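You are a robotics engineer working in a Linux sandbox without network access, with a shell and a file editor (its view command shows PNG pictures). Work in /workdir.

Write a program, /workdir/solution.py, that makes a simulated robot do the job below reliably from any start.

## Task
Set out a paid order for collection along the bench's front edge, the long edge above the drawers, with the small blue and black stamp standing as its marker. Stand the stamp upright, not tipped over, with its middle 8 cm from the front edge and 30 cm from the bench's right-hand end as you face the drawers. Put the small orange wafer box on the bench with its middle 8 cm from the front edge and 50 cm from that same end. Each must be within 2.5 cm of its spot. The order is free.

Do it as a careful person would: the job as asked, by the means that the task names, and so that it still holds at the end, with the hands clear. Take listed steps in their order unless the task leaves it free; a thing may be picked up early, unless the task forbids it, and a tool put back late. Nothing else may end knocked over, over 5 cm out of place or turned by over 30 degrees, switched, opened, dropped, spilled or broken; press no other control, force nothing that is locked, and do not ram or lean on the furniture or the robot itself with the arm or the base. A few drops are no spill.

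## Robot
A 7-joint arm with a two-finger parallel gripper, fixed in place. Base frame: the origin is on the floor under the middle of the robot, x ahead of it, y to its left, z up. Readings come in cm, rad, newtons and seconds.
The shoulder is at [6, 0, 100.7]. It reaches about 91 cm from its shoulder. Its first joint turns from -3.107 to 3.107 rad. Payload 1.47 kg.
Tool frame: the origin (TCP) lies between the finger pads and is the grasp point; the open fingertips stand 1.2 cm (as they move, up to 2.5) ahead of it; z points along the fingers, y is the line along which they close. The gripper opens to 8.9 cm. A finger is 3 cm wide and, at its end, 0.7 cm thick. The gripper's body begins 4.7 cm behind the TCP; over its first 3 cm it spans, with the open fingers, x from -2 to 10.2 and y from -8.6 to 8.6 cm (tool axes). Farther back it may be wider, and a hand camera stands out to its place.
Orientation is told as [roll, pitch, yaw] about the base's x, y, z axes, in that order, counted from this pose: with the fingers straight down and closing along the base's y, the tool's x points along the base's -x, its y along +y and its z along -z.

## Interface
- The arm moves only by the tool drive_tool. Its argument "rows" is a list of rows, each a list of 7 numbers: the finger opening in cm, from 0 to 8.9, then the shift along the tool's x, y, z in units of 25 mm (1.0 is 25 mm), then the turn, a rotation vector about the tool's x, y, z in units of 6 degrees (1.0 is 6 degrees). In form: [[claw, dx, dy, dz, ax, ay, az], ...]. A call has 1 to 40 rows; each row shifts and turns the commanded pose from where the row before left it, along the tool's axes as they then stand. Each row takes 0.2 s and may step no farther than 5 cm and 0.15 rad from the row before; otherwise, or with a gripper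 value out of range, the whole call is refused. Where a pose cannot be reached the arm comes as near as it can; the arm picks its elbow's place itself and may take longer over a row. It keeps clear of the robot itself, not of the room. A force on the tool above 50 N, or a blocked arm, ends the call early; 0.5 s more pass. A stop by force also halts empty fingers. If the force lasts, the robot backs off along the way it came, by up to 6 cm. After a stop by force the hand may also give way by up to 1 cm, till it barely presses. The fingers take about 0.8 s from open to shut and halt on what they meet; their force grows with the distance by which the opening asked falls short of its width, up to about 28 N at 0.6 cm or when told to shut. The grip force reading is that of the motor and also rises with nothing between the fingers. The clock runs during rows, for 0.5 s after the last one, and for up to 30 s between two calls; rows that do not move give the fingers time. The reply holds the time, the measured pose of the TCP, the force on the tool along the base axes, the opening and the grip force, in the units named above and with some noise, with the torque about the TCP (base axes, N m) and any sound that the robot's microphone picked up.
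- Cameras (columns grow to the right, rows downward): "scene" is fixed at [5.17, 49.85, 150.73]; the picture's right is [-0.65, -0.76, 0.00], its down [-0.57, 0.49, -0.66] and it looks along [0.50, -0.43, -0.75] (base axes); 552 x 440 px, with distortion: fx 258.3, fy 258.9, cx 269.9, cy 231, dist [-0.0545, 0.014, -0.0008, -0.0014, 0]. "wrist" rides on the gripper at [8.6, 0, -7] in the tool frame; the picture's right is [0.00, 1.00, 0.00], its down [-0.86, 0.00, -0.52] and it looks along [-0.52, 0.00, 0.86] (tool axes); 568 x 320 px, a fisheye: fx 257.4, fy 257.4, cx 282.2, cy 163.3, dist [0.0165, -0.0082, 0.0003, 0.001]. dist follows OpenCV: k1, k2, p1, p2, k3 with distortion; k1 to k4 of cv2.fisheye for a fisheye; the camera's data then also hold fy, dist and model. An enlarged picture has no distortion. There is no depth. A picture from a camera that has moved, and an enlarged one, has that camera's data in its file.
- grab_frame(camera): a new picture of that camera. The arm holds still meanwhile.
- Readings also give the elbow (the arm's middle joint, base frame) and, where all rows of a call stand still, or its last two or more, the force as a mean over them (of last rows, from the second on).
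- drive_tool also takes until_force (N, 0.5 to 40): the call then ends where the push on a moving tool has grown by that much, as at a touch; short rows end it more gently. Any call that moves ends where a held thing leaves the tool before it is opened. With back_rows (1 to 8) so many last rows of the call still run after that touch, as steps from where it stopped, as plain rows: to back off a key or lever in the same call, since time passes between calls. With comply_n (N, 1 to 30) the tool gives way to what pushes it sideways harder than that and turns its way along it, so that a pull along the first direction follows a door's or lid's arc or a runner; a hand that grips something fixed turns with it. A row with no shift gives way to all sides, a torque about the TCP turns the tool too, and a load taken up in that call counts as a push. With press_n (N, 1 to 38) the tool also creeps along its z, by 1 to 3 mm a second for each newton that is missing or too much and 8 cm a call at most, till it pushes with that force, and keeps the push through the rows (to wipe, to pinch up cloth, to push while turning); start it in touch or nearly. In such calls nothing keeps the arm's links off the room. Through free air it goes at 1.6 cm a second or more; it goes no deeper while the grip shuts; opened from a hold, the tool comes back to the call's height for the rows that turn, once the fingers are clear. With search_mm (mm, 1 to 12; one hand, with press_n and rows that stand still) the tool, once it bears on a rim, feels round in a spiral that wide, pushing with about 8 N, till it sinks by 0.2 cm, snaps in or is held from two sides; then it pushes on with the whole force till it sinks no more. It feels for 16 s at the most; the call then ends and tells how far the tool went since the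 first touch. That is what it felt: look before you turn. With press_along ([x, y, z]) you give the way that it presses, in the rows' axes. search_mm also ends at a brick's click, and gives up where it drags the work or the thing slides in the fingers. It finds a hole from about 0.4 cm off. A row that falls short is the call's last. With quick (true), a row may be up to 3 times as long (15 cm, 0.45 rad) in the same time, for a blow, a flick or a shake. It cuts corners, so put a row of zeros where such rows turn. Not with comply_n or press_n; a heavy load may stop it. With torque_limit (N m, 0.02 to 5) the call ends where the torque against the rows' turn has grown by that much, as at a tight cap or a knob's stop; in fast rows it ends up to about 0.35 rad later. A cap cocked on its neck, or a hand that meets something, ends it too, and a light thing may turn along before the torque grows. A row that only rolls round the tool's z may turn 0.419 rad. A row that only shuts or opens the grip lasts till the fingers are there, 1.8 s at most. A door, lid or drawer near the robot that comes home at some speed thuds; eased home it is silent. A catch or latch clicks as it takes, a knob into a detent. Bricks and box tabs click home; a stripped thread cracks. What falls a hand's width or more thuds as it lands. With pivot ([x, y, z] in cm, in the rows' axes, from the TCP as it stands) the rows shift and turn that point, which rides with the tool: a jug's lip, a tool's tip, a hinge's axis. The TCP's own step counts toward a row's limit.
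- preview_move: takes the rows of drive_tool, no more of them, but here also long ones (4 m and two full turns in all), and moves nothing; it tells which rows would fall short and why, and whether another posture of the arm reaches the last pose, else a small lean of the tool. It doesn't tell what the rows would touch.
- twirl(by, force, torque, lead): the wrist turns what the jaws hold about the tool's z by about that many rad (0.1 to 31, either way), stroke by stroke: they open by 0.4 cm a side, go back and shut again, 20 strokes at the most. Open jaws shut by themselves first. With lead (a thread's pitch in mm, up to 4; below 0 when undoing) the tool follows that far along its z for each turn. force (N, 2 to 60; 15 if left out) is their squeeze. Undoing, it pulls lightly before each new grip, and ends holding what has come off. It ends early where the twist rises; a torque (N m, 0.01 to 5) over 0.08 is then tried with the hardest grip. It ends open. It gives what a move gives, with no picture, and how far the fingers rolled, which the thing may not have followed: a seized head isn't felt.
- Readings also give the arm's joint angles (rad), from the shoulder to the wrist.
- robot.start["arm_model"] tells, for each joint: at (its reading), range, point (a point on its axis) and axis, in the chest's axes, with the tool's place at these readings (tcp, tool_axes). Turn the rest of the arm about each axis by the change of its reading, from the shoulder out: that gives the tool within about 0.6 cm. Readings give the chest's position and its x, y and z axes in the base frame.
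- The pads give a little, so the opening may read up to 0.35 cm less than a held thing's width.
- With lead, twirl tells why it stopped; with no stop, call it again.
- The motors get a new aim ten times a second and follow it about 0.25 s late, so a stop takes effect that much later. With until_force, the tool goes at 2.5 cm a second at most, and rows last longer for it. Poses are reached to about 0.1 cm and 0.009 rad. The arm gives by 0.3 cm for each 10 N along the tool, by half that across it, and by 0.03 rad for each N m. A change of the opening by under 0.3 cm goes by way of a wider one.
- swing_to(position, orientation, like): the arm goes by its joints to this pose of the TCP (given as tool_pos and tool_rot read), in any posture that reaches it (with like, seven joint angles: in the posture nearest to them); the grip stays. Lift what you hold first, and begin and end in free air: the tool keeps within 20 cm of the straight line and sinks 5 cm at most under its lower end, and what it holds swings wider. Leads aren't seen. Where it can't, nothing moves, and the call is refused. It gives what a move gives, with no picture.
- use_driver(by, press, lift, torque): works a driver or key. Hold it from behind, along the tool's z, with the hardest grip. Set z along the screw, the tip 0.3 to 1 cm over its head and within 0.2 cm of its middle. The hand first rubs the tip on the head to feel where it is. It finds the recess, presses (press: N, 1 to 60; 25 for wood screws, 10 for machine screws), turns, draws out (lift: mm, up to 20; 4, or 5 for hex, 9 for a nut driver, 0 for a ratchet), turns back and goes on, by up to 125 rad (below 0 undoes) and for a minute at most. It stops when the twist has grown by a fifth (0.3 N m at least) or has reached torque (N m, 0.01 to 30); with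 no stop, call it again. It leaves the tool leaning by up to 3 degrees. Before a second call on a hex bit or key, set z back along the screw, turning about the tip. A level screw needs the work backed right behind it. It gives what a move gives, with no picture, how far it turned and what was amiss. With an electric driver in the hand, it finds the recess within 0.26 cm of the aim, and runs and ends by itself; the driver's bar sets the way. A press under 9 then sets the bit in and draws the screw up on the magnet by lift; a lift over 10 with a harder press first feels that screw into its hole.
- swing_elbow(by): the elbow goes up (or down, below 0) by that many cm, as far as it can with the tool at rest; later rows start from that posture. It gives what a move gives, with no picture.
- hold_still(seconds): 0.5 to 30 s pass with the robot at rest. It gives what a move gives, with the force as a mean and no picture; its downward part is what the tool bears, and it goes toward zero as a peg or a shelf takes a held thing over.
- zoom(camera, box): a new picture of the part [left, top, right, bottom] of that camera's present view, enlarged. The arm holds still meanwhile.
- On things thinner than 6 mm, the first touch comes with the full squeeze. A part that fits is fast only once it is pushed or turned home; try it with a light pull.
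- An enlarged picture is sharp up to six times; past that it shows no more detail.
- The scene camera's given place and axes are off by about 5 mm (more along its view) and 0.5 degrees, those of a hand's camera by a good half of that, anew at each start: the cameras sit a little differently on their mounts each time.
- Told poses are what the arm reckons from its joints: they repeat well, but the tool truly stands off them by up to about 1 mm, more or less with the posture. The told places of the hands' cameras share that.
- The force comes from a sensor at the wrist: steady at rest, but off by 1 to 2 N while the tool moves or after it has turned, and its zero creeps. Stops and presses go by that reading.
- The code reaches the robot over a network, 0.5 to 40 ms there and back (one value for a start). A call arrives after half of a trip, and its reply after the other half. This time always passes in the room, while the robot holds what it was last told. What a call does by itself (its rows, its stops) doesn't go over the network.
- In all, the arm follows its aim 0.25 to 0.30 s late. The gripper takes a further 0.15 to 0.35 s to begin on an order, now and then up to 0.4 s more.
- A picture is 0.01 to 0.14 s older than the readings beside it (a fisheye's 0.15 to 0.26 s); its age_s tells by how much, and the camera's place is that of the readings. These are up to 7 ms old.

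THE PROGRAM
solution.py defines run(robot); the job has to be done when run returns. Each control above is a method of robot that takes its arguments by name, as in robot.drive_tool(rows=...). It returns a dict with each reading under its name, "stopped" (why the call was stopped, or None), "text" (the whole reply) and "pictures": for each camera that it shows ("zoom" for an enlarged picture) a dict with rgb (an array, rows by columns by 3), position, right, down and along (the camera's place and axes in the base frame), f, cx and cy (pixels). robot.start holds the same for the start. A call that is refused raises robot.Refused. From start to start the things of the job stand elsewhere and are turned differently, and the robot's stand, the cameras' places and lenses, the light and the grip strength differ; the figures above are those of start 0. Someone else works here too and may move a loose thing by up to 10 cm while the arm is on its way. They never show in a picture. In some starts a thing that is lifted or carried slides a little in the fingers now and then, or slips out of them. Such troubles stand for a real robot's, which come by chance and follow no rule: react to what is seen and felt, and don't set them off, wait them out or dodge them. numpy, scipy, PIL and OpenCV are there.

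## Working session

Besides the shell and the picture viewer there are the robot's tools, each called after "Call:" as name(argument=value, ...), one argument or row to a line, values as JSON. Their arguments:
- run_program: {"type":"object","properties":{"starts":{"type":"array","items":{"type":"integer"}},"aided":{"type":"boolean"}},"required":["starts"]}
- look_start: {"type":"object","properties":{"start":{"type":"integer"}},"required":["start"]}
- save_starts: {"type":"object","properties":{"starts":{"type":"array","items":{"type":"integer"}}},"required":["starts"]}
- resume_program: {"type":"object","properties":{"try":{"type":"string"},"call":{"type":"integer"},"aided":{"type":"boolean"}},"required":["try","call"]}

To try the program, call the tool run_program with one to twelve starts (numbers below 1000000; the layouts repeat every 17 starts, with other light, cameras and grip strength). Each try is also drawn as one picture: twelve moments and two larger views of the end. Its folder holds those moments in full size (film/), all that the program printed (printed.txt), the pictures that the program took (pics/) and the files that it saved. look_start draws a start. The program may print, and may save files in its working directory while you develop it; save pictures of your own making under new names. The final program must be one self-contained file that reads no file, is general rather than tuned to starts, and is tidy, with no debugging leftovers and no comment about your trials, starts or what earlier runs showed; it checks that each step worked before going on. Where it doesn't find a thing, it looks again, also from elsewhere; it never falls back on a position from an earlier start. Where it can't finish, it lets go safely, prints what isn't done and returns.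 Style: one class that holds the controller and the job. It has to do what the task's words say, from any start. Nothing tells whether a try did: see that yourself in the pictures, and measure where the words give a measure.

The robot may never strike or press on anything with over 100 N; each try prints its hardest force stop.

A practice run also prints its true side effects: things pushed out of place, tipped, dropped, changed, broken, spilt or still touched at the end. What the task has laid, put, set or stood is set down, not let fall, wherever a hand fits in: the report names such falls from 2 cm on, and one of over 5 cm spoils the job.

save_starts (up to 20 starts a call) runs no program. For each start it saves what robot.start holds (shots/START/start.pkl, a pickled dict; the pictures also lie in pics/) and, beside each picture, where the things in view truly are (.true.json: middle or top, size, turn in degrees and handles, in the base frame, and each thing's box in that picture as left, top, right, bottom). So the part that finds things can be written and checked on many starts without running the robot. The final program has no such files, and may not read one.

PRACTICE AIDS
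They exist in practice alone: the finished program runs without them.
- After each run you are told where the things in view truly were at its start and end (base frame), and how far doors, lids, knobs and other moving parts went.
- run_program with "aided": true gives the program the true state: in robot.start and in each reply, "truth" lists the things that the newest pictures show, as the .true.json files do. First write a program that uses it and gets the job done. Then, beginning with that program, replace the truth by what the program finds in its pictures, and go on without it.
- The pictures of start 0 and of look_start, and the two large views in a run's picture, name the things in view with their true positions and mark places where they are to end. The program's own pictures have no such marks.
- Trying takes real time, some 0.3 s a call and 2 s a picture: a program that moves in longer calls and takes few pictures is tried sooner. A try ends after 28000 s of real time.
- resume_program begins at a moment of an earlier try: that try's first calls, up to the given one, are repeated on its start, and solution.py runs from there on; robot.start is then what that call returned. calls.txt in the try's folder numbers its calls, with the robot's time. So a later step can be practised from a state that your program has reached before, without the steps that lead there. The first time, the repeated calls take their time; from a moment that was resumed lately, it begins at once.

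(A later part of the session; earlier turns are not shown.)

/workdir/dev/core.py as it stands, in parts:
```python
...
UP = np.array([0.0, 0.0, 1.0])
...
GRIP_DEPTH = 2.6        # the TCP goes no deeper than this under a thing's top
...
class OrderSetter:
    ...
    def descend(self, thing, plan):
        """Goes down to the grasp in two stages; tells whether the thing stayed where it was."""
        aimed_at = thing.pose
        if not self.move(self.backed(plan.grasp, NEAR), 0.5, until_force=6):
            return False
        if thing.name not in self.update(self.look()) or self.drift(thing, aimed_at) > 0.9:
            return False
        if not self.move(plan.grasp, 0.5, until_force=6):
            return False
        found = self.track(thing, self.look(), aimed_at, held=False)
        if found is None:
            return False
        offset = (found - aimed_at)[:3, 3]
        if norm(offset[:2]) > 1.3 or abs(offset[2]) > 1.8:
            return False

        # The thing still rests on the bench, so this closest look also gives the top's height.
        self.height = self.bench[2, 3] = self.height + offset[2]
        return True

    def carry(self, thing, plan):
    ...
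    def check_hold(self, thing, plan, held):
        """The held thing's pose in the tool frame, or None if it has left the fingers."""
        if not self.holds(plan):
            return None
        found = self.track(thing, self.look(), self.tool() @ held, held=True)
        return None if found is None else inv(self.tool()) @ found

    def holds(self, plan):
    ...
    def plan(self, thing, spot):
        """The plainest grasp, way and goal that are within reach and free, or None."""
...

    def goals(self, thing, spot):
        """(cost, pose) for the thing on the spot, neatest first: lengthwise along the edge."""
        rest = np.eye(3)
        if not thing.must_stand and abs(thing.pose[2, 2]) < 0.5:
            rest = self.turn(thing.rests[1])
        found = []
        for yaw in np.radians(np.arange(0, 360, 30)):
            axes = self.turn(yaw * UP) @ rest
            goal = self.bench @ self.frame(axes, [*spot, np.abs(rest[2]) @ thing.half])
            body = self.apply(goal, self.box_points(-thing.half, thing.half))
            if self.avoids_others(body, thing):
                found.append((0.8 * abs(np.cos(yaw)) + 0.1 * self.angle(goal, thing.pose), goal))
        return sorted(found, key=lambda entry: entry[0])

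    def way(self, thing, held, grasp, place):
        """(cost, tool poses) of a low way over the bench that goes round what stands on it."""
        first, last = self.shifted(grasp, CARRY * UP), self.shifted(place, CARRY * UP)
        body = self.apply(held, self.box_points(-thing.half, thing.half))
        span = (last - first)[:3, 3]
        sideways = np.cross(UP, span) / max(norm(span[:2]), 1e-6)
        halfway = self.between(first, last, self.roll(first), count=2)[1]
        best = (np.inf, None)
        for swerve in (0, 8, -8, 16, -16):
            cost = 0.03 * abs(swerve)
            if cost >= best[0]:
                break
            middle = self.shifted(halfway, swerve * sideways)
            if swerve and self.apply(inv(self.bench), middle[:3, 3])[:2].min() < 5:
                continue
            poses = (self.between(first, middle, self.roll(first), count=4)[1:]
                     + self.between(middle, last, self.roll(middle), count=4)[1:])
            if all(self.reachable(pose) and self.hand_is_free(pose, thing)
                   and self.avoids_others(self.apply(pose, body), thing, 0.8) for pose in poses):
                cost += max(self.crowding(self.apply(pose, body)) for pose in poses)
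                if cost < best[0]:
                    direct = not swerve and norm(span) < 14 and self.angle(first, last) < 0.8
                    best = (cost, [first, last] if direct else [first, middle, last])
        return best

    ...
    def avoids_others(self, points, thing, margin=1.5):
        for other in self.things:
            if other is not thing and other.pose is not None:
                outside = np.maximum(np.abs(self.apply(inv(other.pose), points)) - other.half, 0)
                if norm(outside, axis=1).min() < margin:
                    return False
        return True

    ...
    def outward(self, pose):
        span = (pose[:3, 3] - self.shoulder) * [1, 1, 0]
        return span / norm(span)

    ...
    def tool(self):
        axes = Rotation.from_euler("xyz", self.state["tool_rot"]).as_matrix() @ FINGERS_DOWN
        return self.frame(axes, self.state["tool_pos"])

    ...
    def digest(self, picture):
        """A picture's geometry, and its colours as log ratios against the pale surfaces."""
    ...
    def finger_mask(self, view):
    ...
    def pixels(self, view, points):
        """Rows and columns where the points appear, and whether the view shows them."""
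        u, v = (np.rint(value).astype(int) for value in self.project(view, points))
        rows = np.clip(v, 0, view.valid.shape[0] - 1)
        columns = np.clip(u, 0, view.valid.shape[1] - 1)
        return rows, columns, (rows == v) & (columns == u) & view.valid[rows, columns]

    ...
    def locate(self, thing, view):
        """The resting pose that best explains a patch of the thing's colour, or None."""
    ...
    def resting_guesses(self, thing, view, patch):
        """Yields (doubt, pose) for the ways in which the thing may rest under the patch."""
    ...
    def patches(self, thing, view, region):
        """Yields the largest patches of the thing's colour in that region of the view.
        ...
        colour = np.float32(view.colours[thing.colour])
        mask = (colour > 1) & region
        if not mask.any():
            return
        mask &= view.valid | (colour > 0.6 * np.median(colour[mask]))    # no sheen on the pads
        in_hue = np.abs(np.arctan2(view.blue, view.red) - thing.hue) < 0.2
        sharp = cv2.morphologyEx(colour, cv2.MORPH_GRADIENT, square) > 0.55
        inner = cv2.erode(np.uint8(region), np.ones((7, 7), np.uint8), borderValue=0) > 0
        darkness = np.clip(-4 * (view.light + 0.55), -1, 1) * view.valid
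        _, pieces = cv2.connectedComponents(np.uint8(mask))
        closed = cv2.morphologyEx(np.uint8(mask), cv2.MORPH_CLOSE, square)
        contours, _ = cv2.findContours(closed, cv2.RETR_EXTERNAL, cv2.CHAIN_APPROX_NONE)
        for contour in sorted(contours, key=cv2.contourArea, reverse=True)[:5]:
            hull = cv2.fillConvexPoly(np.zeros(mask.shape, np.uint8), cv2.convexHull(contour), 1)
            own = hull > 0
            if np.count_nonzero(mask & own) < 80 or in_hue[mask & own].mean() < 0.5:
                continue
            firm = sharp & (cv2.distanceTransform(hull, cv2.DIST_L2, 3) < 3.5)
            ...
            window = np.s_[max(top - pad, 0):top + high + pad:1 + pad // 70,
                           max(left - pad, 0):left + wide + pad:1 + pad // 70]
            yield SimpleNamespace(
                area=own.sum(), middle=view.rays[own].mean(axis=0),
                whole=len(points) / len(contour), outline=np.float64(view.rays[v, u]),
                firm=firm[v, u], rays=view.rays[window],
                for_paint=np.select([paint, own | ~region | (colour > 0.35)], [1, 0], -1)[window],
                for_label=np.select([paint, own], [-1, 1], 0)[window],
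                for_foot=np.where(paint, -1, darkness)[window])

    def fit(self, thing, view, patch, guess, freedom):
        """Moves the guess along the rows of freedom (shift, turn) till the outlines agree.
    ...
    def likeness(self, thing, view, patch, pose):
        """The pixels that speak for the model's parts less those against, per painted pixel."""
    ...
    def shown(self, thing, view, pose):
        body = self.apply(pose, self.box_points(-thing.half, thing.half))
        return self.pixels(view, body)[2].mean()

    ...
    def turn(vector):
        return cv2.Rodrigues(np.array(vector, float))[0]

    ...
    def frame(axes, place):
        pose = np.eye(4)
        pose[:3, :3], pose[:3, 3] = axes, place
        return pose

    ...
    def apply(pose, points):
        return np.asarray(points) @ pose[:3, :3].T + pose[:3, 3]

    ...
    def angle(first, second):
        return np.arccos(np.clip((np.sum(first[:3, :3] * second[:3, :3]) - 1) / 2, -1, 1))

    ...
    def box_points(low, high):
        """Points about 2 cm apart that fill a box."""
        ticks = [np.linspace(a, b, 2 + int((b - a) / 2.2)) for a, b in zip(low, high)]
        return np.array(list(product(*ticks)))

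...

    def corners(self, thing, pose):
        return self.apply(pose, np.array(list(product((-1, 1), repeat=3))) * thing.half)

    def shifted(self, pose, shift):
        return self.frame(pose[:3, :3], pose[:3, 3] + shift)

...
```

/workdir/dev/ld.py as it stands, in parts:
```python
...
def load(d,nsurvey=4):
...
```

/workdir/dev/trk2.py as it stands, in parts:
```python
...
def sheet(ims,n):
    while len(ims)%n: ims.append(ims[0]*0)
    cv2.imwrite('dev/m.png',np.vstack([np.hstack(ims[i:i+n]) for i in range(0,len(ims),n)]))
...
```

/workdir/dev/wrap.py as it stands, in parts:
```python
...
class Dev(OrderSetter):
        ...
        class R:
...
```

View /workdir/dev/m.png

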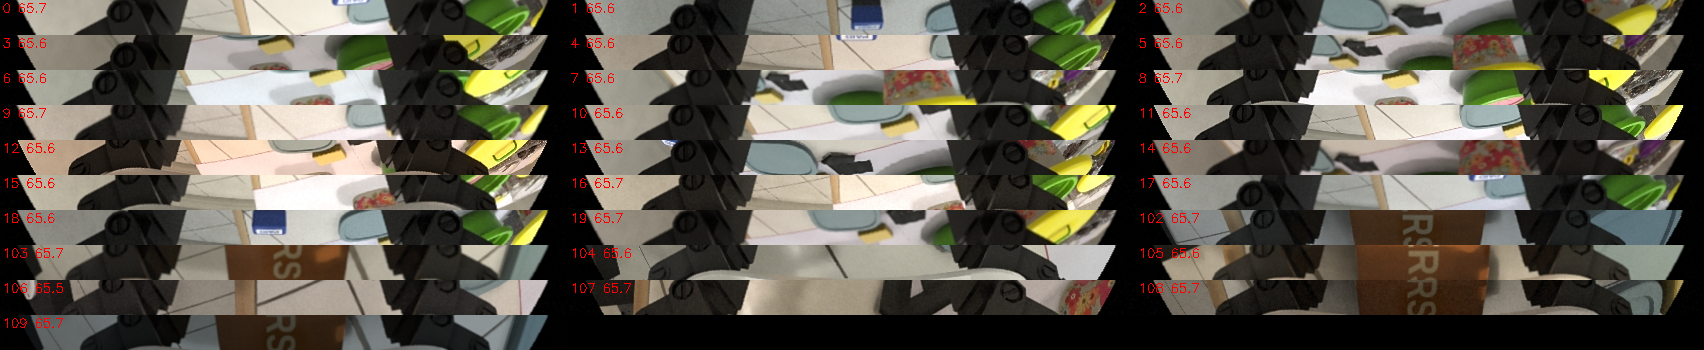

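```bash
cd /workdir && cat > /tmp/e.py <<'E'
import sys; sys.path.insert(0,'dev'); from ed import ed
ed(('''        view.valid = view.in_lens & ~self.finger_mask(view)
''','''        view.in_lens[-16:] = False      # the gripper's body can reach into the lowest rows
        view.valid = view.in_lens & ~self.finger_mask(view)
'''),
('''        freedom = np.diag([2, 0.3 if held else 2, 2]) @ np.hstack([axes.T, np.zeros((3, 3))])
''','''        spread = [2, 0.3, 2, 0.02, 0.005, 0.01] if held else [2, 2, 2, 0.005, 0.005, 0.005]
        freedom = np.diag(spread) @ np.kron(np.eye(2), axes.T)
'''))
E
python /tmp/e.py && python dev/off.py 'runs/003_*' | tail -26 | grep 'around\|down\|lifted\|over\|shut' | cut -c1-170;  python dev/trk2.py '' runs/005_start10{5,7,2,4}
```

```text
('stamp', 'around', True) 12 / 12 mean [-0.03  0.08 -0.12 -0.05  0.07] max [0.38 0.65 0.65 0.17 0.13] t 0.02 []
('stamp', 'down', True) 12 / 12 mean [-0.02 -0.01  0.06 -0.08  0.81] max [0.32 0.46 0.53 1.   4.58] t 0.36 []
('stamp', 'hover', False) 0 / 15 mean  max  t 0.0 ['1', '10', '10', '10', '12', '13', '16', '2', '3', '4', '4', '5', '6', '7', '8']
('stamp', 'hover', True) 12 / 12 mean [ 0.05 -0.05  0.06 -0.02  0.  ] max [0.39 0.55 0.81 0.51 0.  ] t 0.22 []
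('stamp', 'lifted', True) 12 / 12 mean [-0.02  0.05  0.03 -0.08  1.22] max [0.38 0.48 0.55 0.83 4.01] t 0.37 []
('stamp', 'over', True) 12 / 12 mean [-0.02  0.01  0.02 -0.04  1.09] max [0.42 0.48 0.58 1.24 3.99] t 0.37 []
('stamp', 'shut', True) 12 / 12 mean [-0.02  0.02 -0.01 -0.12  2.46] max [0.34 0.45 0.54 0.55 4.  ] t 0.36 []
('wafer box', 'around', True) 12 / 12 mean [-0.05  0.03  0.04  0.13  0.1 ] max [0.39 0.49 0.5  0.32 0.19] t 0.02 []
('wafer box', 'down', True) 12 / 12 mean [-0.06  0.08 -0.04 -0.02  0.06] max [0.43 0.51 0.55 0.32 0.75] t 0.35 []
('wafer box', 'hover', False) 4 / 12 mean [-0.43  0.11  0.16  0.13  0.  ] max [0.83 1.   0.81 0.38 0.  ] t 0.09 ['10', '12', '13', '16', '2', '4', '5', '8']
('wafer box', 'hover', True) 15 / 15 mean [ 0.05  0.04  0.11 -0.29  0.  ] max [0.27 0.69 0.81 0.8  0.  ] t 0.13 []
('wafer box', 'lifted', True) 12 / 12 mean [-0.05  0.1  -0.07  0.13  0.16] max [0.39 0.56 0.57 0.55 0.68] t 0.34 []
('wafer box', 'over', True) 12 / 12 mean [-0.08  0.08 -0.04  0.11  0.12] max [0.43 0.46 0.55 0.49 0.76] t 0.34 []
('wafer box', 'shut', True) 12 / 12 mean [-0.05  0.09 -0.06  0.18  0.26] max [0.4  0.5  0.57 0.56 0.61] t 0.32 []
```

View /workdir/dev/m.png

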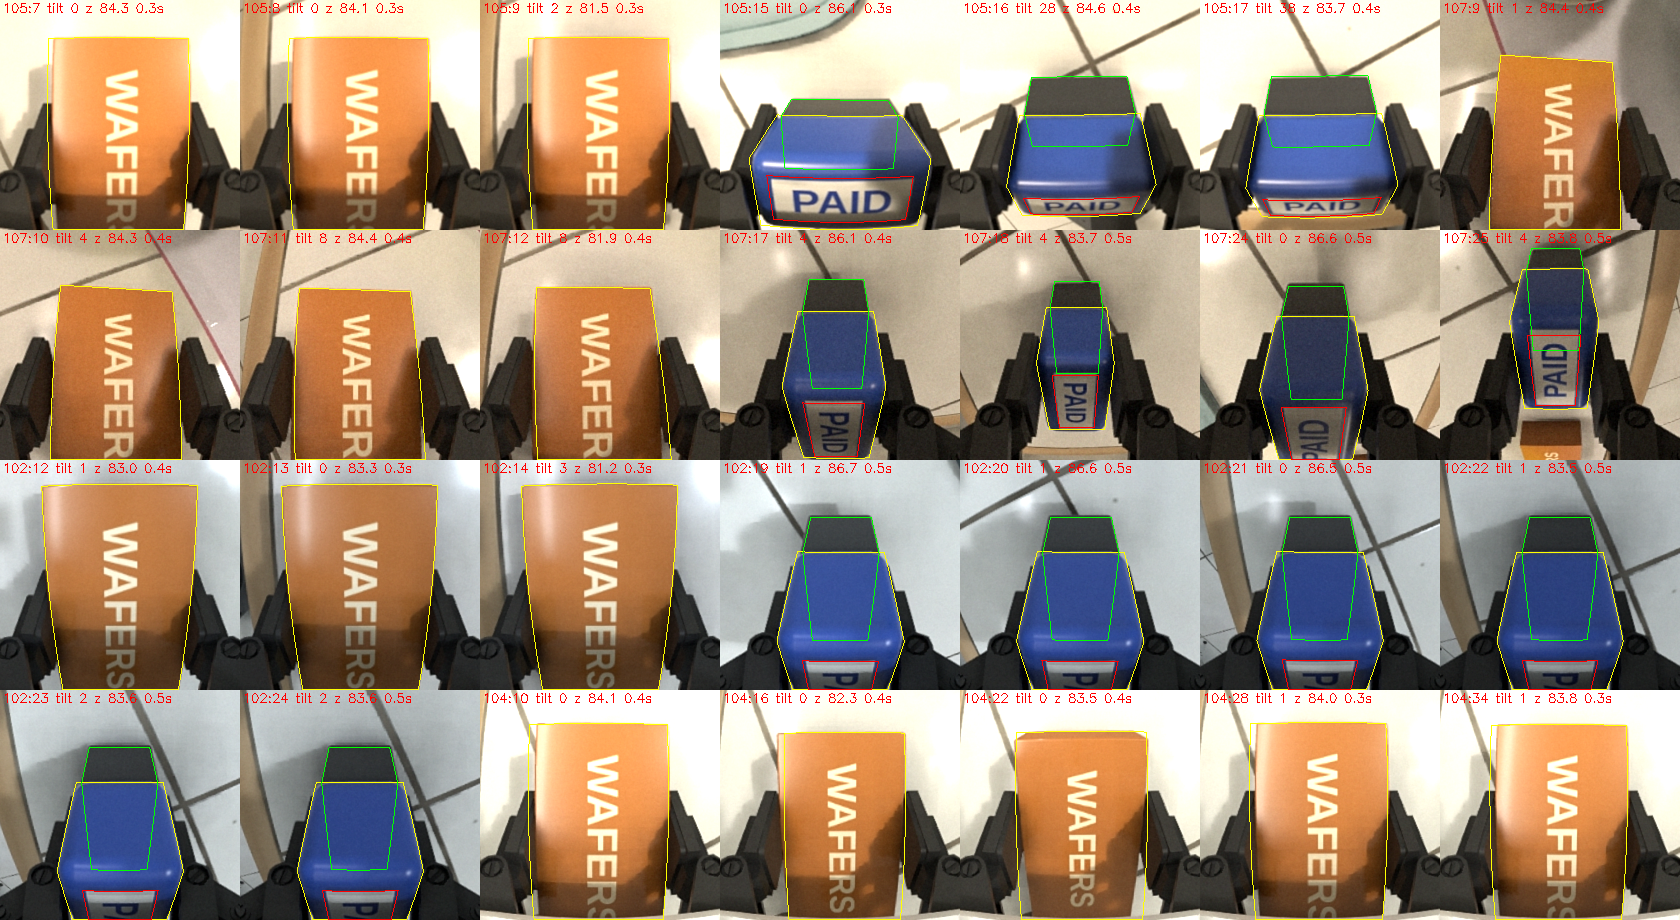

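```bash
cd /workdir && cp dev/core.py /tmp/core_keep.py && cat > /tmp/e.py <<'E'
import sys; sys.path.insert(0,'dev'); from ed import ed
ed(('''        # A tall thing stands in front of the pads; a flat one is mirrored in them.
        region = view.in_lens if thing.half[2] > GRIP_DEPTH else view.valid
''',''),('self.patches(thing, view, region):\n            return','self.patches(thing, view, view.in_lens):\n            return'))
E
python /tmp/e.py && python dev/off.py 'runs/003_*' | tail -13 | grep 'around\|down\|lifted\|over\|shut' | cut -c1-170;  python dev/trk2.py 'wafer' runs/005_start10{5,7,2,6,8,3,4}
```

```text
('wafer box', 'around', True) 12 / 12 mean [-0.05  0.03  0.04  0.11  0.11] max [0.38 0.49 0.5  0.3  0.16] t 0.02 []
('wafer box', 'down', True) 12 / 12 mean [-0.04 -0.03  0.29 -0.25  2.85] max [ 0.35  0.75  1.21  0.71 12.26] t 0.43 []
('wafer box', 'hover', False) 4 / 12 mean [-0.43  0.11  0.16  0.13  0.  ] max [0.83 1.   0.81 0.38 0.  ] t 0.1 ['10', '12', '13', '16', '2', '4', '5', '8']
('wafer box', 'hover', True) 15 / 15 mean [ 0.05  0.04  0.11 -0.29  0.  ] max [0.27 0.69 0.81 0.8  0.  ] t 0.15 []
('wafer box', 'lifted', True) 12 / 12 mean [ 0.   -0.01  0.26 -0.21  3.12] max [ 0.34  0.54  1.01  0.99 12.18] t 0.42 []
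('wafer box', 'over', True) 12 / 12 mean [-0.04 -0.    0.22 -0.25  2.21] max [0.39 0.72 0.8  0.79 8.22] t 0.42 []
('wafer box', 'shut', True) 12 / 12 mean [-0.03 -0.01  0.24  0.03  2.71] max [0.35 0.74 0.84 0.56 8.22] t 0.42 []
```

View /workdir/dev/m.png

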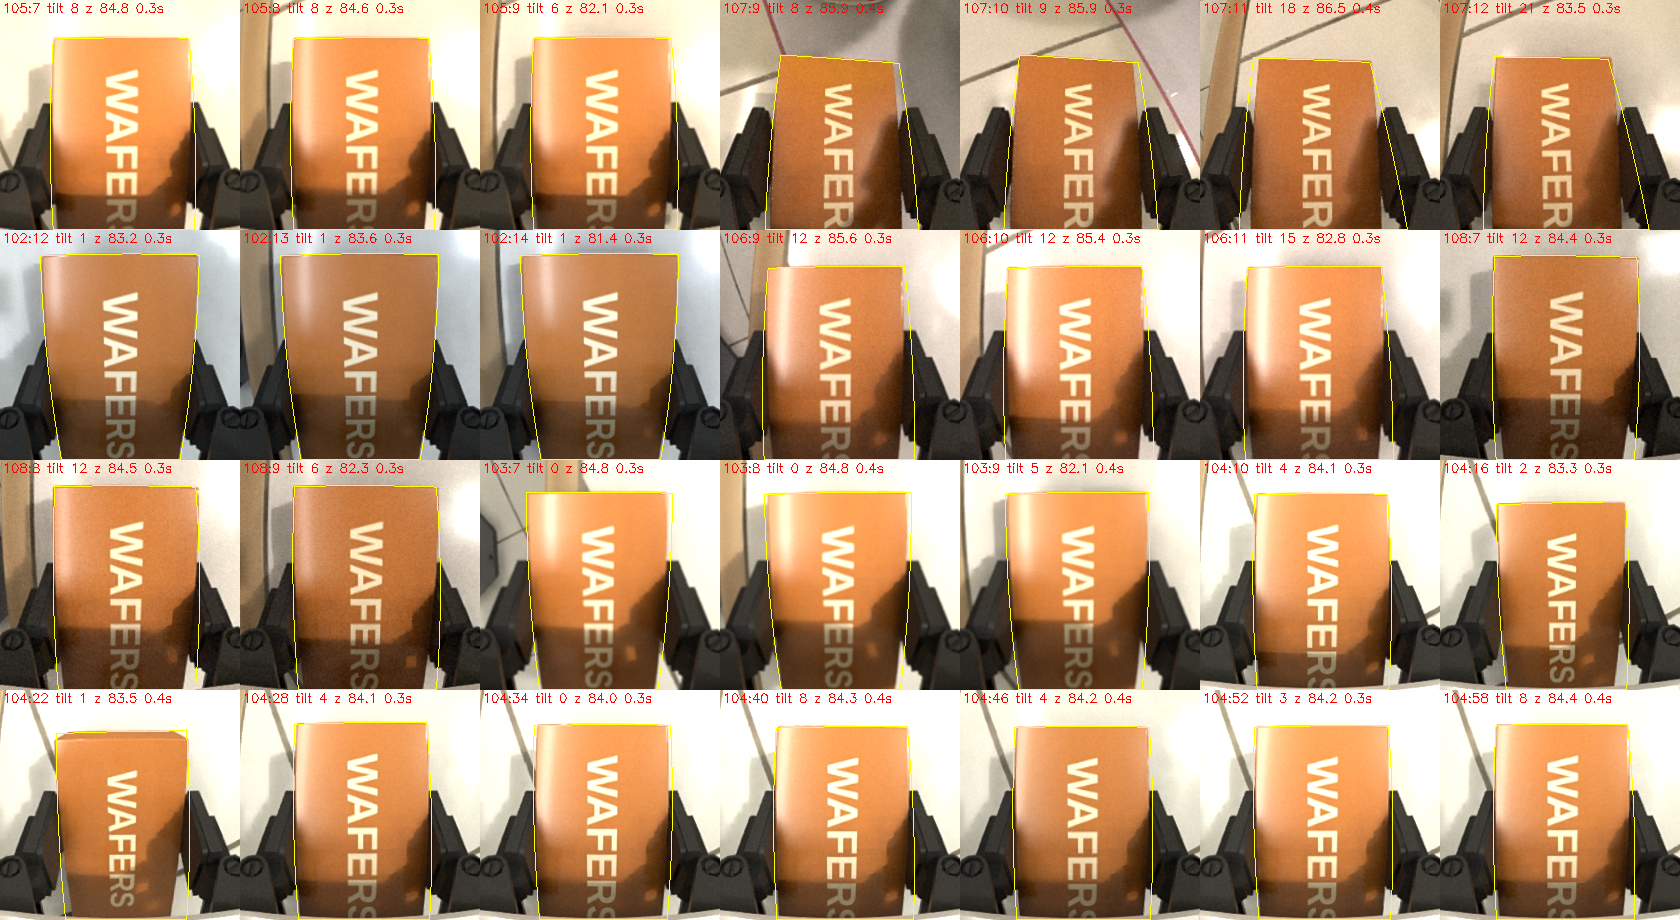

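```bash
cd /workdir && cp /tmp/core_keep.py dev/core.py && cat > /tmp/e.py <<'E'
import sys; sys.path.insert(0,'dev'); from ed import ed
ed(('''        best = (0.55, None)
''','''        best = (0.7, None)
'''),('''            score = self.likeness(thing, view, patch, pose) - doubt if fitting > 0.5 else 0
            if score > best[0]:
''','''            score = self.likeness(thing, view, patch, pose) + 0.25 * fitting - doubt
            if fitting > 0.5 and score > best[0]:
'''))
E
python /tmp/e.py && python dev/off.py 'runs/003_*' | tail -26 | grep -v False| cut -c1-170;  python dev/trk2.py 'wafer' runs/005_start10{5,7,2,6,8,3,4}
```

```text
('stamp', 'after', True) 12 / 12 mean [-0.02 -0.06  0.06 -0.    0.  ] max [0.45 0.72 0.81 0.61 0.  ] t 0.26 []
('stamp', 'around', True) 12 / 12 mean [-0.03  0.08 -0.12 -0.05  0.07] max [0.38 0.65 0.65 0.17 0.13] t 0.02 []
('stamp', 'down', True) 12 / 12 mean [-0.02 -0.01  0.06 -0.08  0.81] max [0.32 0.46 0.53 1.   4.58] t 0.41 []
('stamp', 'hover', True) 12 / 12 mean [ 0.05 -0.05  0.06 -0.02  0.  ] max [0.39 0.55 0.81 0.51 0.  ] t 0.27 []
('stamp', 'lifted', True) 12 / 12 mean [-0.02  0.05  0.03 -0.08  1.22] max [0.38 0.48 0.55 0.83 4.01] t 0.42 []
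('stamp', 'near', True) 12 / 12 mean [ 0.04 -0.02  0.06 -0.17  0.  ] max [0.35 0.66 0.81 0.74 0.  ] t 0.34 []
('stamp', 'over', True) 12 / 12 mean [-0.02  0.01  0.02 -0.04  1.09] max [0.42 0.48 0.58 1.24 3.99] t 0.42 []
('stamp', 'shut', True) 12 / 12 mean [-0.02  0.02 -0.01 -0.12  2.46] max [0.34 0.45 0.54 0.55 4.  ] t 0.42 []
('wafer box', 'after', True) 12 / 12 mean [-0.05  0.02  0.06 -0.2   0.  ] max [0.43 0.65 0.81 0.61 0.  ] t 0.15 []
('wafer box', 'around', True) 12 / 12 mean [-0.05  0.03  0.04  0.13  0.1 ] max [0.39 0.49 0.5  0.32 0.19] t 0.02 []
('wafer box', 'down', True) 12 / 12 mean [-0.06  0.08 -0.04 -0.02  0.06] max [0.43 0.51 0.55 0.32 0.75] t 0.39 []
('wafer box', 'hover', True) 15 / 15 mean [ 0.05  0.04  0.11 -0.29  0.  ] max [0.27 0.69 0.81 0.8  0.  ] t 0.18 []
('wafer box', 'lifted', True) 12 / 12 mean [-0.05  0.1  -0.07  0.13  0.16] max [0.39 0.56 0.57 0.55 0.68] t 0.4 []
('wafer box', 'near', True) 14 / 14 mean [-0.26 -0.09  0.09 -0.24  0.  ] max [3.3  3.33 0.81 3.36 0.  ] t 0.16 []
('wafer box', 'over', True) 12 / 12 mean [-0.08  0.08 -0.04  0.11  0.12] max [0.43 0.46 0.55 0.49 0.76] t 0.39 []
('wafer box', 'shut', True) 12 / 12 mean [-0.05  0.09 -0.06  0.18  0.26] max [0.4  0.5  0.57 0.56 0.61] t 0.4 []
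```

View /workdir/dev/m.png

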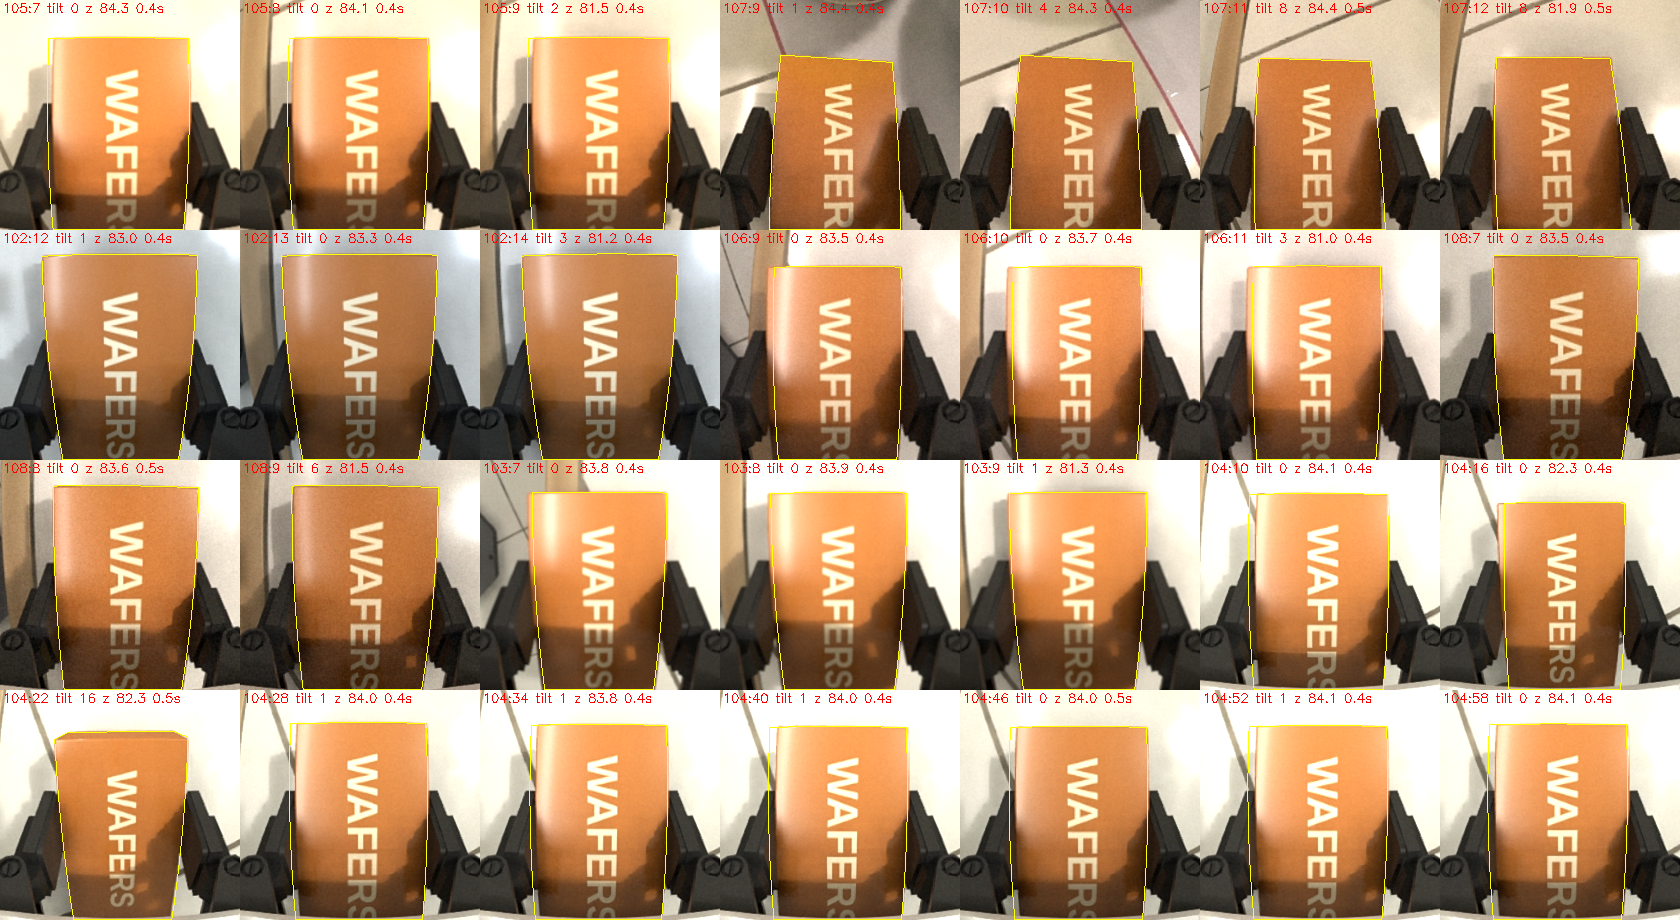

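```bash
cd /workdir && cat > /tmp/e.py <<'E'
import sys; sys.path.insert(0,'dev'); from ed import ed
ed(('''        if norm(offset[:2]) > 1.3 or abs(offset[2]) > 1.8:
            return False

        # The thing still rests on the bench, so this closest look also gives the top's height.
        self.height = self.bench[2, 3] = self.height + offset[2]
        return True
''','''        plan.sight_error = offset[2]    # in height, since the thing still rests on the bench
        return norm(offset[:2]) < 1.3 and abs(offset[2]) < 2.0
'''),
('''        return None if found is None else inv(self.tool()) @ found
''','''        if found is None:
            return None
        return inv(self.tool()) @ self.shifted(found, -plan.sight_error * UP)
'''))
E
python /tmp/e.py && cat > /tmp/t.py <<'E'
import sys; sys.path.insert(0,'dev'); from trk2 import *
j,L=load('runs/005_start105'); w,t=j.things
for i in (4,18,19,20,22):
    j.state=L[i]['st']; p=j.locate(t,j.digest(L[i]['pic'])); print(i,None if p is None else (p[:3,3],p[:3,2]))
j.clutter=[]
for bx in (49,54,59):
  j.bench[0,3]=bx
  w.pose=j.bench@j.frame(j.turn([0,0,np.pi/2]),[8,50,1.5])
  for pos in ((8,30),(16,20)):
    for ri in (1,2):
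        out=[]
        for yaw in range(0,360,45):
            ax=j.turn(t.rests[ri]); top=ax[:,2]; ax=j.turn((np.radians(yaw)-np.arctan2(top[1],top[0]))*UP)@ax
            t.pose=j.bench@j.frame(ax,np.r_[pos,abs(ax[2])@t.half]+4*ax[:,2])
            p=j.plan(t,t.spot); out.append('  - ' if p is None else f'{p.cost:4.1f}')
        print(bx,pos,ri,*out)
E
python /tmp/t.py
```

```text
4 None
18 (array([63.42, 13.08, 81.25]), array([-1.  ,  0.01,  0.  ]))
19 (array([63.55, 13.07, 81.25]), array([-1., -0.,  0.]))
20 (array([61.13, 13.18, 81.25]), array([ 1.  , -0.02,  0.  ]))
22 (array([61.05, 13.14, 81.25]), array([ 1.  , -0.02,  0.  ]))
49 (8, 30) 1   -    -   2.0  1.7  2.1  1.5  1.3  1.3
49 (8, 30) 2   -    -   1.2  1.3  1.4  1.2  1.1  1.1
49 (16, 20) 1   -    -   1.6  1.7  2.1  1.4  1.3   - 
49 (16, 20) 2   -    -   1.2  1.3  1.4  1.1  1.0   - 
54 (8, 30) 1   -    -   2.0  1.7  2.1  1.5  1.3  2.0
54 (8, 30) 2   -    -   1.2  1.3  1.4  1.1  1.1  1.8
54 (16, 20) 1   -    -   1.6  1.8  2.1  1.4  1.3   - 
54 (16, 20) 2   -    -   1.2  1.3  1.4  1.1  1.0   - 
59 (8, 30) 1   -    -   2.6  1.7  2.1  1.5  1.3   - 
59 (8, 30) 2   -    -   1.9  1.3  1.4  1.2  1.2   - 
59 (16, 20) 1   -    -   2.3  1.8  2.1  1.4  2.0   - 
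59 (16, 20) 2   -    -   2.0  1.3  1.4  1.2  1.9   - 
```

```bash
cd /workdir && cat > /tmp/t.py <<'E'
import sys; sys.path.insert(0,'dev'); from trk2 import *
j,L=load('runs/005_start105'); w,t=j.things
i=20; j.state=L[i]['st']; v=j.digest(L[i]['pic']); pa=next(j.patches(t,v,v.valid)); R=[]
for db,g in j.resting_guesses(t,v,pa):
    p,f=j.fit(t,v,pa,g,np.diag([20, 20, 0.05, 0, 0, 5])[[0, 1, 2, 5]]); R.append((j.likeness(t,v,pa,p),f,p))
R.sort(key=lambda r:-r[0]); ims=[]
for l,f,p in R[:8]:
    print(round(l,2),round(f,2),p[:3,3],p[:3,2]); ims.append(cv2.resize(ov(j,v,t,p,'',False)[70:200,220:350],None,fx=3,fy=3))
print(v.light[100:135:4,283]); sheet(ims,4)
E
python /tmp/t.py
```

```text
1.16 1.0 [61.13 13.18 81.25] [ 1.   -0.02  0.  ]
1.16 1.0 [61.13 13.18 81.25] [ 1.   -0.02  0.  ]
1.16 1.0 [61.13 13.18 81.25] [ 1.   -0.02  0.  ]
0.93 1.0 [64.02 13.11 81.25] [-1.    0.02  0.  ]
0.93 1.0 [64.02 13.11 81.25] [-1.    0.02  0.  ]
0.93 1.0 [64.02 13.11 81.25] [-1.    0.02  0.  ]
0.4 0.34 [61.78 11.65 82.66] [0. 1. 0.]
0.4 0.34 [61.78 11.65 82.66] [0. 1. 0.]
[-0.34 -0.55 -0.56 -0.57 -0.58 -0.6  -0.61 -0.85 -0.58]
```

View /workdir/dev/m.png

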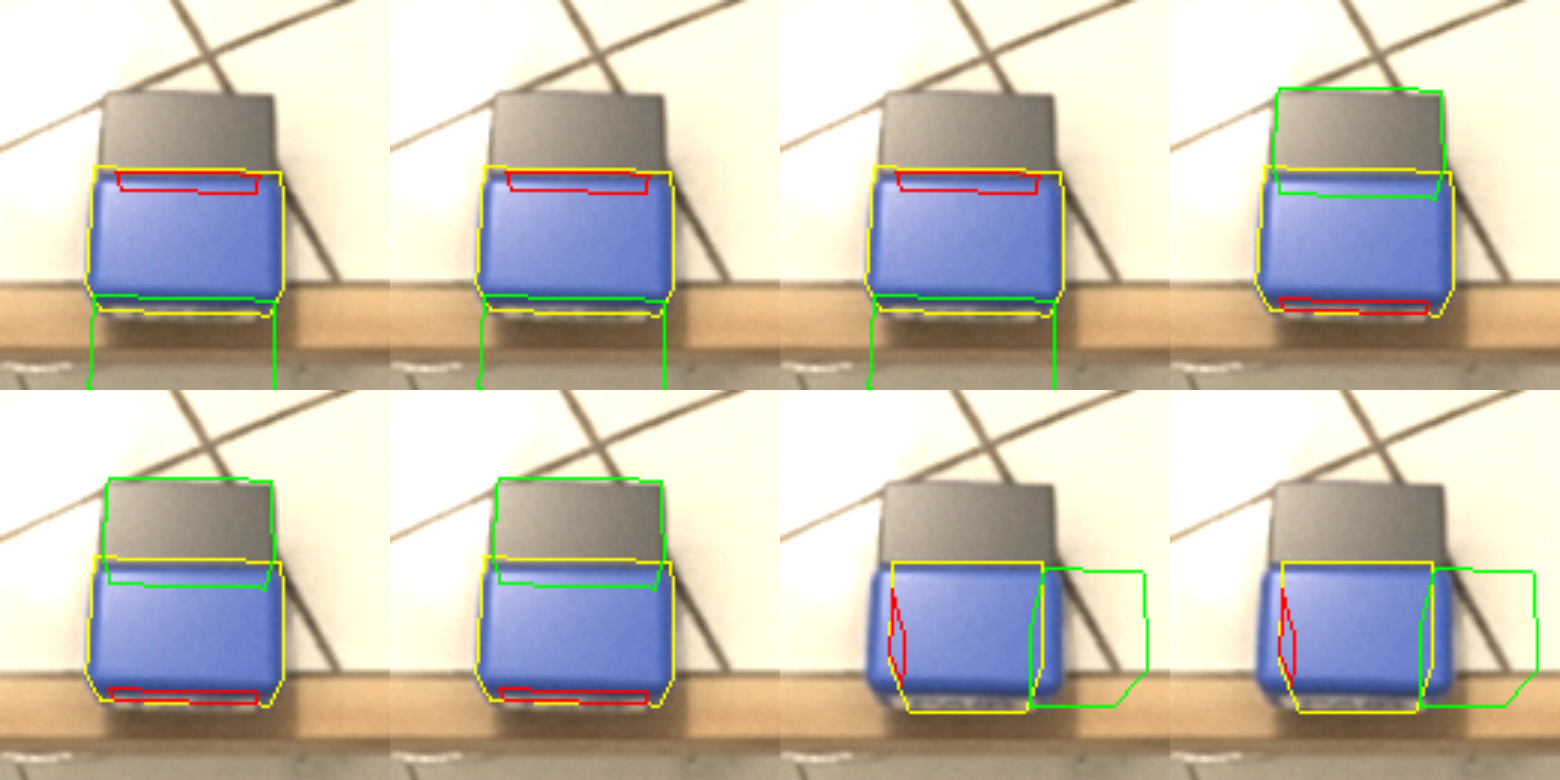

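```bash
cd /workdir && cat > /tmp/e.py <<'E'
import sys; sys.path.insert(0,'dev'); from ed import ed
def blk(a,b):
    s=open('dev/core.py').read(); return s[s.index(a):s.index(b)]
ed(('''        darkness = np.clip(-4 * (view.light + 0.55), -1, 1) * view.valid
''','''        tint = np.maximum(np.hypot(view.red, view.blue) - 0.12, 0)
        black = np.clip(-4 * (view.light + 0.5) - 30 * tint, -1, 1) * view.valid
'''),('np.where(paint, -1, darkness)','np.where(paint, -1, black)'),
(blk('    def goals(','    def way('),'''    def goals(self, thing, spot):
        """(cost, pose) for the thing on the spot; best is upright and along the edge.

        As a last resort a tipped thing is laid down with its top toward the robot,
        from where the hand can stand it up.
        """
        options = []
        for yaw in np.radians(np.arange(0, 360, 30)):
            options.append((0.8 * abs(np.cos(yaw)), self.turn(yaw * UP) @ self.bench[:3, :3]))
            lying = self.turn(yaw * UP) @ thing.pose[:3, :3]
            if lying[:, 2] @ self.outward(thing.pose) < -0.3:
                options.append((3.0, lying))
        found = []
        for cost, axes in options:
            goal = self.frame(axes, self.apply(self.bench, [*spot, np.abs(axes[2]) @ thing.half]))
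            if self.avoids_others(self.apply(goal, self.body(thing)), thing):
                found.append((cost + 0.1 * self.angle(goal, thing.pose), goal))
        return sorted(found, key=lambda entry: entry[0])

'''),
('body = self.apply(held, self.box_points(-thing.half, thing.half))','body = self.apply(held, self.body(thing))'),
('''        body = self.apply(pose, self.box_points(-thing.half, thing.half))
        return self.pixels(view, body)[2].mean()''','''        return self.pixels(view, self.apply(pose, self.body(thing)))[2].mean()'''),
('''    def corners(self, thing, pose):''','''    def body(self, thing):
        return self.box_points(-thing.half, thing.half)

    def corners(self, thing, pose):'''))
E
python /tmp/e.py && python /tmp/t.py | head -5 && python dev/off.py 'runs/003_*' | tail -26 | grep stamp | grep -v ' 0 / '| cut -c1-170; cat dev/core.py dev/wrap.py > solution.py
```

```text
1.02 1.0 [64.02 13.11 81.25] [-1.    0.02  0.  ]
1.02 1.0 [64.02 13.11 81.25] [-1.    0.02  0.  ]
1.02 1.0 [64.02 13.11 81.25] [-1.    0.02  0.  ]
0.86 1.0 [61.13 13.18 81.25] [ 1.   -0.02  0.  ]
0.86 1.0 [61.13 13.18 81.25] [ 1.   -0.02  0.  ]
('stamp', 'after', True) 12 / 12 mean [-0.02 -0.06  0.06 -0.    0.  ] max [0.45 0.72 0.81 0.61 0.  ] t 0.26 []
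('stamp', 'around', True) 12 / 12 mean [-0.03  0.08 -0.12 -0.05  0.07] max [0.38 0.65 0.65 0.17 0.13] t 0.02 []
('stamp', 'down', True) 12 / 12 mean [-0.02 -0.01  0.06 -0.08  0.81] max [0.32 0.46 0.53 1.   4.58] t 0.4 []
('stamp', 'final', False) 12 / 12 mean [ 0.14 -0.01  0.06  0.46  0.  ] max [0.71 0.52 0.81 1.44 0.  ] t 0.31 []
('stamp', 'hover', True) 12 / 12 mean [ 0.05 -0.05  0.06 -0.02  0.  ] max [0.39 0.55 0.81 0.51 0.  ] t 0.25 []
('stamp', 'lifted', True) 12 / 12 mean [-0.02  0.05  0.03 -0.08  1.22] max [0.38 0.48 0.55 0.83 4.01] t 0.42 []
('stamp', 'near', True) 12 / 12 mean [ 0.04 -0.02  0.06 -0.17  0.  ] max [0.35 0.66 0.81 0.74 0.  ] t 0.32 []
('stamp', 'over', True) 12 / 12 mean [-0.02  0.01  0.02 -0.04  1.09] max [0.42 0.48 0.58 1.24 3.99] t 0.4 []
('stamp', 'shut', True) 12 / 12 mean [-0.02  0.02 -0.01 -0.12  2.46] max [0.34 0.45 0.54 0.55 4.  ] t 0.39 []
('stamp', 'survey', False) 36 / 36 mean [ 0.01  0.2   0.06 -0.12  0.  ] max [0.65 0.85 0.81 2.62 0.  ] t 0.29 []
```

Call:
run_program(
  starts=[104,105,108,102],
  aided=true,
)

```text
start 104: the program ran to its end; ended at 121 s after 84 calls; force stops 0; side effects: none; picture: runs/006_start104/film.png
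truly, at the start (base frame, cm): self-inking stamp middle [68.2, -1.4, 83.6], turned -90.0 degrees; bench corner top [64.0, 20.0, 80.0], turned -90.0 degrees; wafer box middle [70.0, 23.2, 81.5], turned -90.0 degrees
truly, at the end (base frame, cm): self-inking stamp middle [62.6, 13.0, 83.6], turned -90.0 degrees; bench corner top [64.0, 20.0, 80.0], turned -90.0 degrees; wafer box middle [62.5, 32.9, 81.5], turned -90.0 degrees; loose canister lid middle [84.4, 15.7, 80.6], turned -81.0 degrees; black strap middle [85.6, 28.6, 80.4], its own corners [[92.1, 28.8, 80.1], [90.9, 31.5, 80.1], [82.2, 32.4, 80.3], [85.0, 32.2, 80.5]], 90% lying open; small black cloth middle [88.3, 32.7, 80.2], its own corners [[84.5, 35.4, 80.1], [86.4, 28.9, 80.5], [92.2, 29.9, 80.3], [90.2, 36.6, 80.3]], 100% lying open; sponge middle [95.0, 23.6, 81.2]
truly, parts that move: top tool cabinet drawer slides from 0 (shut) to 455 (open) mm: 0 at the start, 0 to 0 on the way, 0 at the end; second tool cabinet drawer slides from 0 (shut) to 455 (open) mm: 0 at the start, 0 to 0 on the way, 0 at the end; third tool cabinet drawer slides from 0 (shut) to 455 (open) mm: 0 at the start, 0 to 0 on the way, 0 at the end
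bench [ 54.57 -16.56  79.52] 0.28
The wafer box was not where the hand aimed; aiming again.
The wafer box is set out, 0.6 cm from its spot.
The stamp is set out, 0.6 cm from its spot.

start 105: the program ran to its end; ended at 75 s after 51 calls; force stops 0; side effects: none; picture: runs/006_start105/film.png
truly, at the start (base frame, cm): self-inking stamp middle [78.2, 8.5, 83.6], turned -90.0 degrees; bench corner top [69.0, 20.0, 80.0], turned -90.0 degrees; wafer box middle [73.1, 24.5, 81.5], turned -90.0 degrees
truly, at the end (base frame, cm): self-inking stamp middle [67.3, 13.5, 83.6], turned -90.0 degrees; bench corner top [69.0, 20.0, 80.0], turned -90.0 degrees; wafer box middle [67.6, 33.1, 81.5], turned -90.0 degrees; loose canister lid middle [90.3, 15.5, 80.6], turned -82.0 degrees; black strap middle [90.6, 28.7, 80.4], its own corners [[97.1, 28.8, 80.1], [95.9, 31.5, 80.1], [87.2, 32.4, 80.3], [89.9, 32.2, 80.5]], 90% lying open; small black cloth middle [93.3, 32.7, 80.2], its own corners [[89.5, 35.4, 80.1], [91.4, 28.9, 80.5], [97.2, 29.9, 80.3], [95.2, 36.6, 80.3]], 100% lying open; sponge middle [100.0, 23.6, 81.2]
truly, parts that move: second tool cabinet drawer slides from 0 (shut) to 455 (open) mm: 0 at the start, 0 to 0 on the way, 0 at the end
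bench [ 59.37 -16.62  79.85] 0.0
The wafer box is set out, 0.3 cm from its spot.
The stamp is set out, 0.2 cm from its spot.

start 108: the program ran to its end; ended at 89 s after 52 calls; force stops 0; side effects: none; picture: runs/006_start108/film.png
truly, at the start (base frame, cm): self-inking stamp middle [71.0, 0.8, 83.6], turned -90.0 degrees; bench corner top [64.0, 10.0, 80.0], turned -90.0 degrees; wafer box middle [71.0, 20.1, 81.5], turned -90.0 degrees
truly, at the end (base frame, cm): self-inking stamp middle [62.5, 2.8, 83.6], turned -90.0 degrees; bench corner top [64.0, 10.0, 80.0], turned -90.0 degrees; wafer box middle [62.4, 22.6, 81.5], turned -90.0 degrees; loose canister lid middle [85.3, 5.5, 80.6], turned -82.0 degrees; black strap middle [85.6, 18.6, 80.4], its own corners [[92.1, 18.8, 80.1], [90.9, 21.5, 80.1], [82.2, 22.4, 80.3], [85.0, 22.2, 80.5]], 90% lying open; small black cloth middle [88.3, 22.7, 80.2], its own corners [[84.5, 25.4, 80.1], [86.4, 18.9, 80.5], [92.2, 19.9, 80.3], [90.2, 26.6, 80.3]], 100% lying open; sponge middle [95.0, 13.6, 81.2]
truly, parts that move: second tool cabinet drawer slides from 0 (shut) to 455 (open) mm: 0 at the start, 0 to 0 on the way, 0 at the end; third tool cabinet drawer slides from 0 (shut) to 455 (open) mm: 0 at the start, 0 to 0 on the way, 0 at the end
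bench [ 54.16 -26.87  79.35] 0.03
The wafer box is set out, 0.7 cm from its spot.
The stamp is set out, 0.6 cm from its spot.

start 102: the program ran to its end; ended at 78 s after 51 calls; force stops 0; side effects: none; picture: runs/006_start102/film.png
truly, at the start (base frame, cm): self-inking stamp middle [72.0, -1.2, 83.6], turned -90.0 degrees; bench corner top [64.0, 15.0, 80.0], turned -90.0 degrees; wafer box middle [68.9, 22.7, 81.5], turned -90.0 degrees
truly, at the end (base frame, cm): self-inking stamp middle [61.9, 7.3, 83.6], turned -90.0 degrees; bench corner top [64.0, 15.0, 80.0], turned -90.0 degrees; wafer box middle [61.8, 27.2, 81.5], turned -91.0 degrees; loose canister lid middle [85.3, 10.5, 80.6], turned -82.0 degrees; black strap middle [85.6, 23.6, 80.4], its own corners [[92.1, 23.8, 80.1], [90.9, 26.5, 80.1], [82.2, 27.4, 80.3], [85.0, 27.2, 80.5]], 90% lying open; small black cloth middle [88.3, 27.7, 80.2], its own corners [[84.5, 30.4, 80.1], [86.4, 23.9, 80.5], [92.2, 24.9, 80.3], [90.2, 31.6, 80.3]], 100% lying open; sponge middle [95.0, 18.6, 81.2]
truly, parts that move: second tool cabinet drawer slides from 0 (shut) to 455 (open) mm: 0 at the start, 0 to 0 on the way, 0 at the end; third tool cabinet drawer slides from 0 (shut) to 455 (open) mm: 0 at the start, 0 to 0 on the way, 0 at the end
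bench [ 53.88 -22.19  79.33] 0.23
The wafer box is set out, 0.8 cm from its spot.
The stamp is set out, 0.8 cm from its spot.
```

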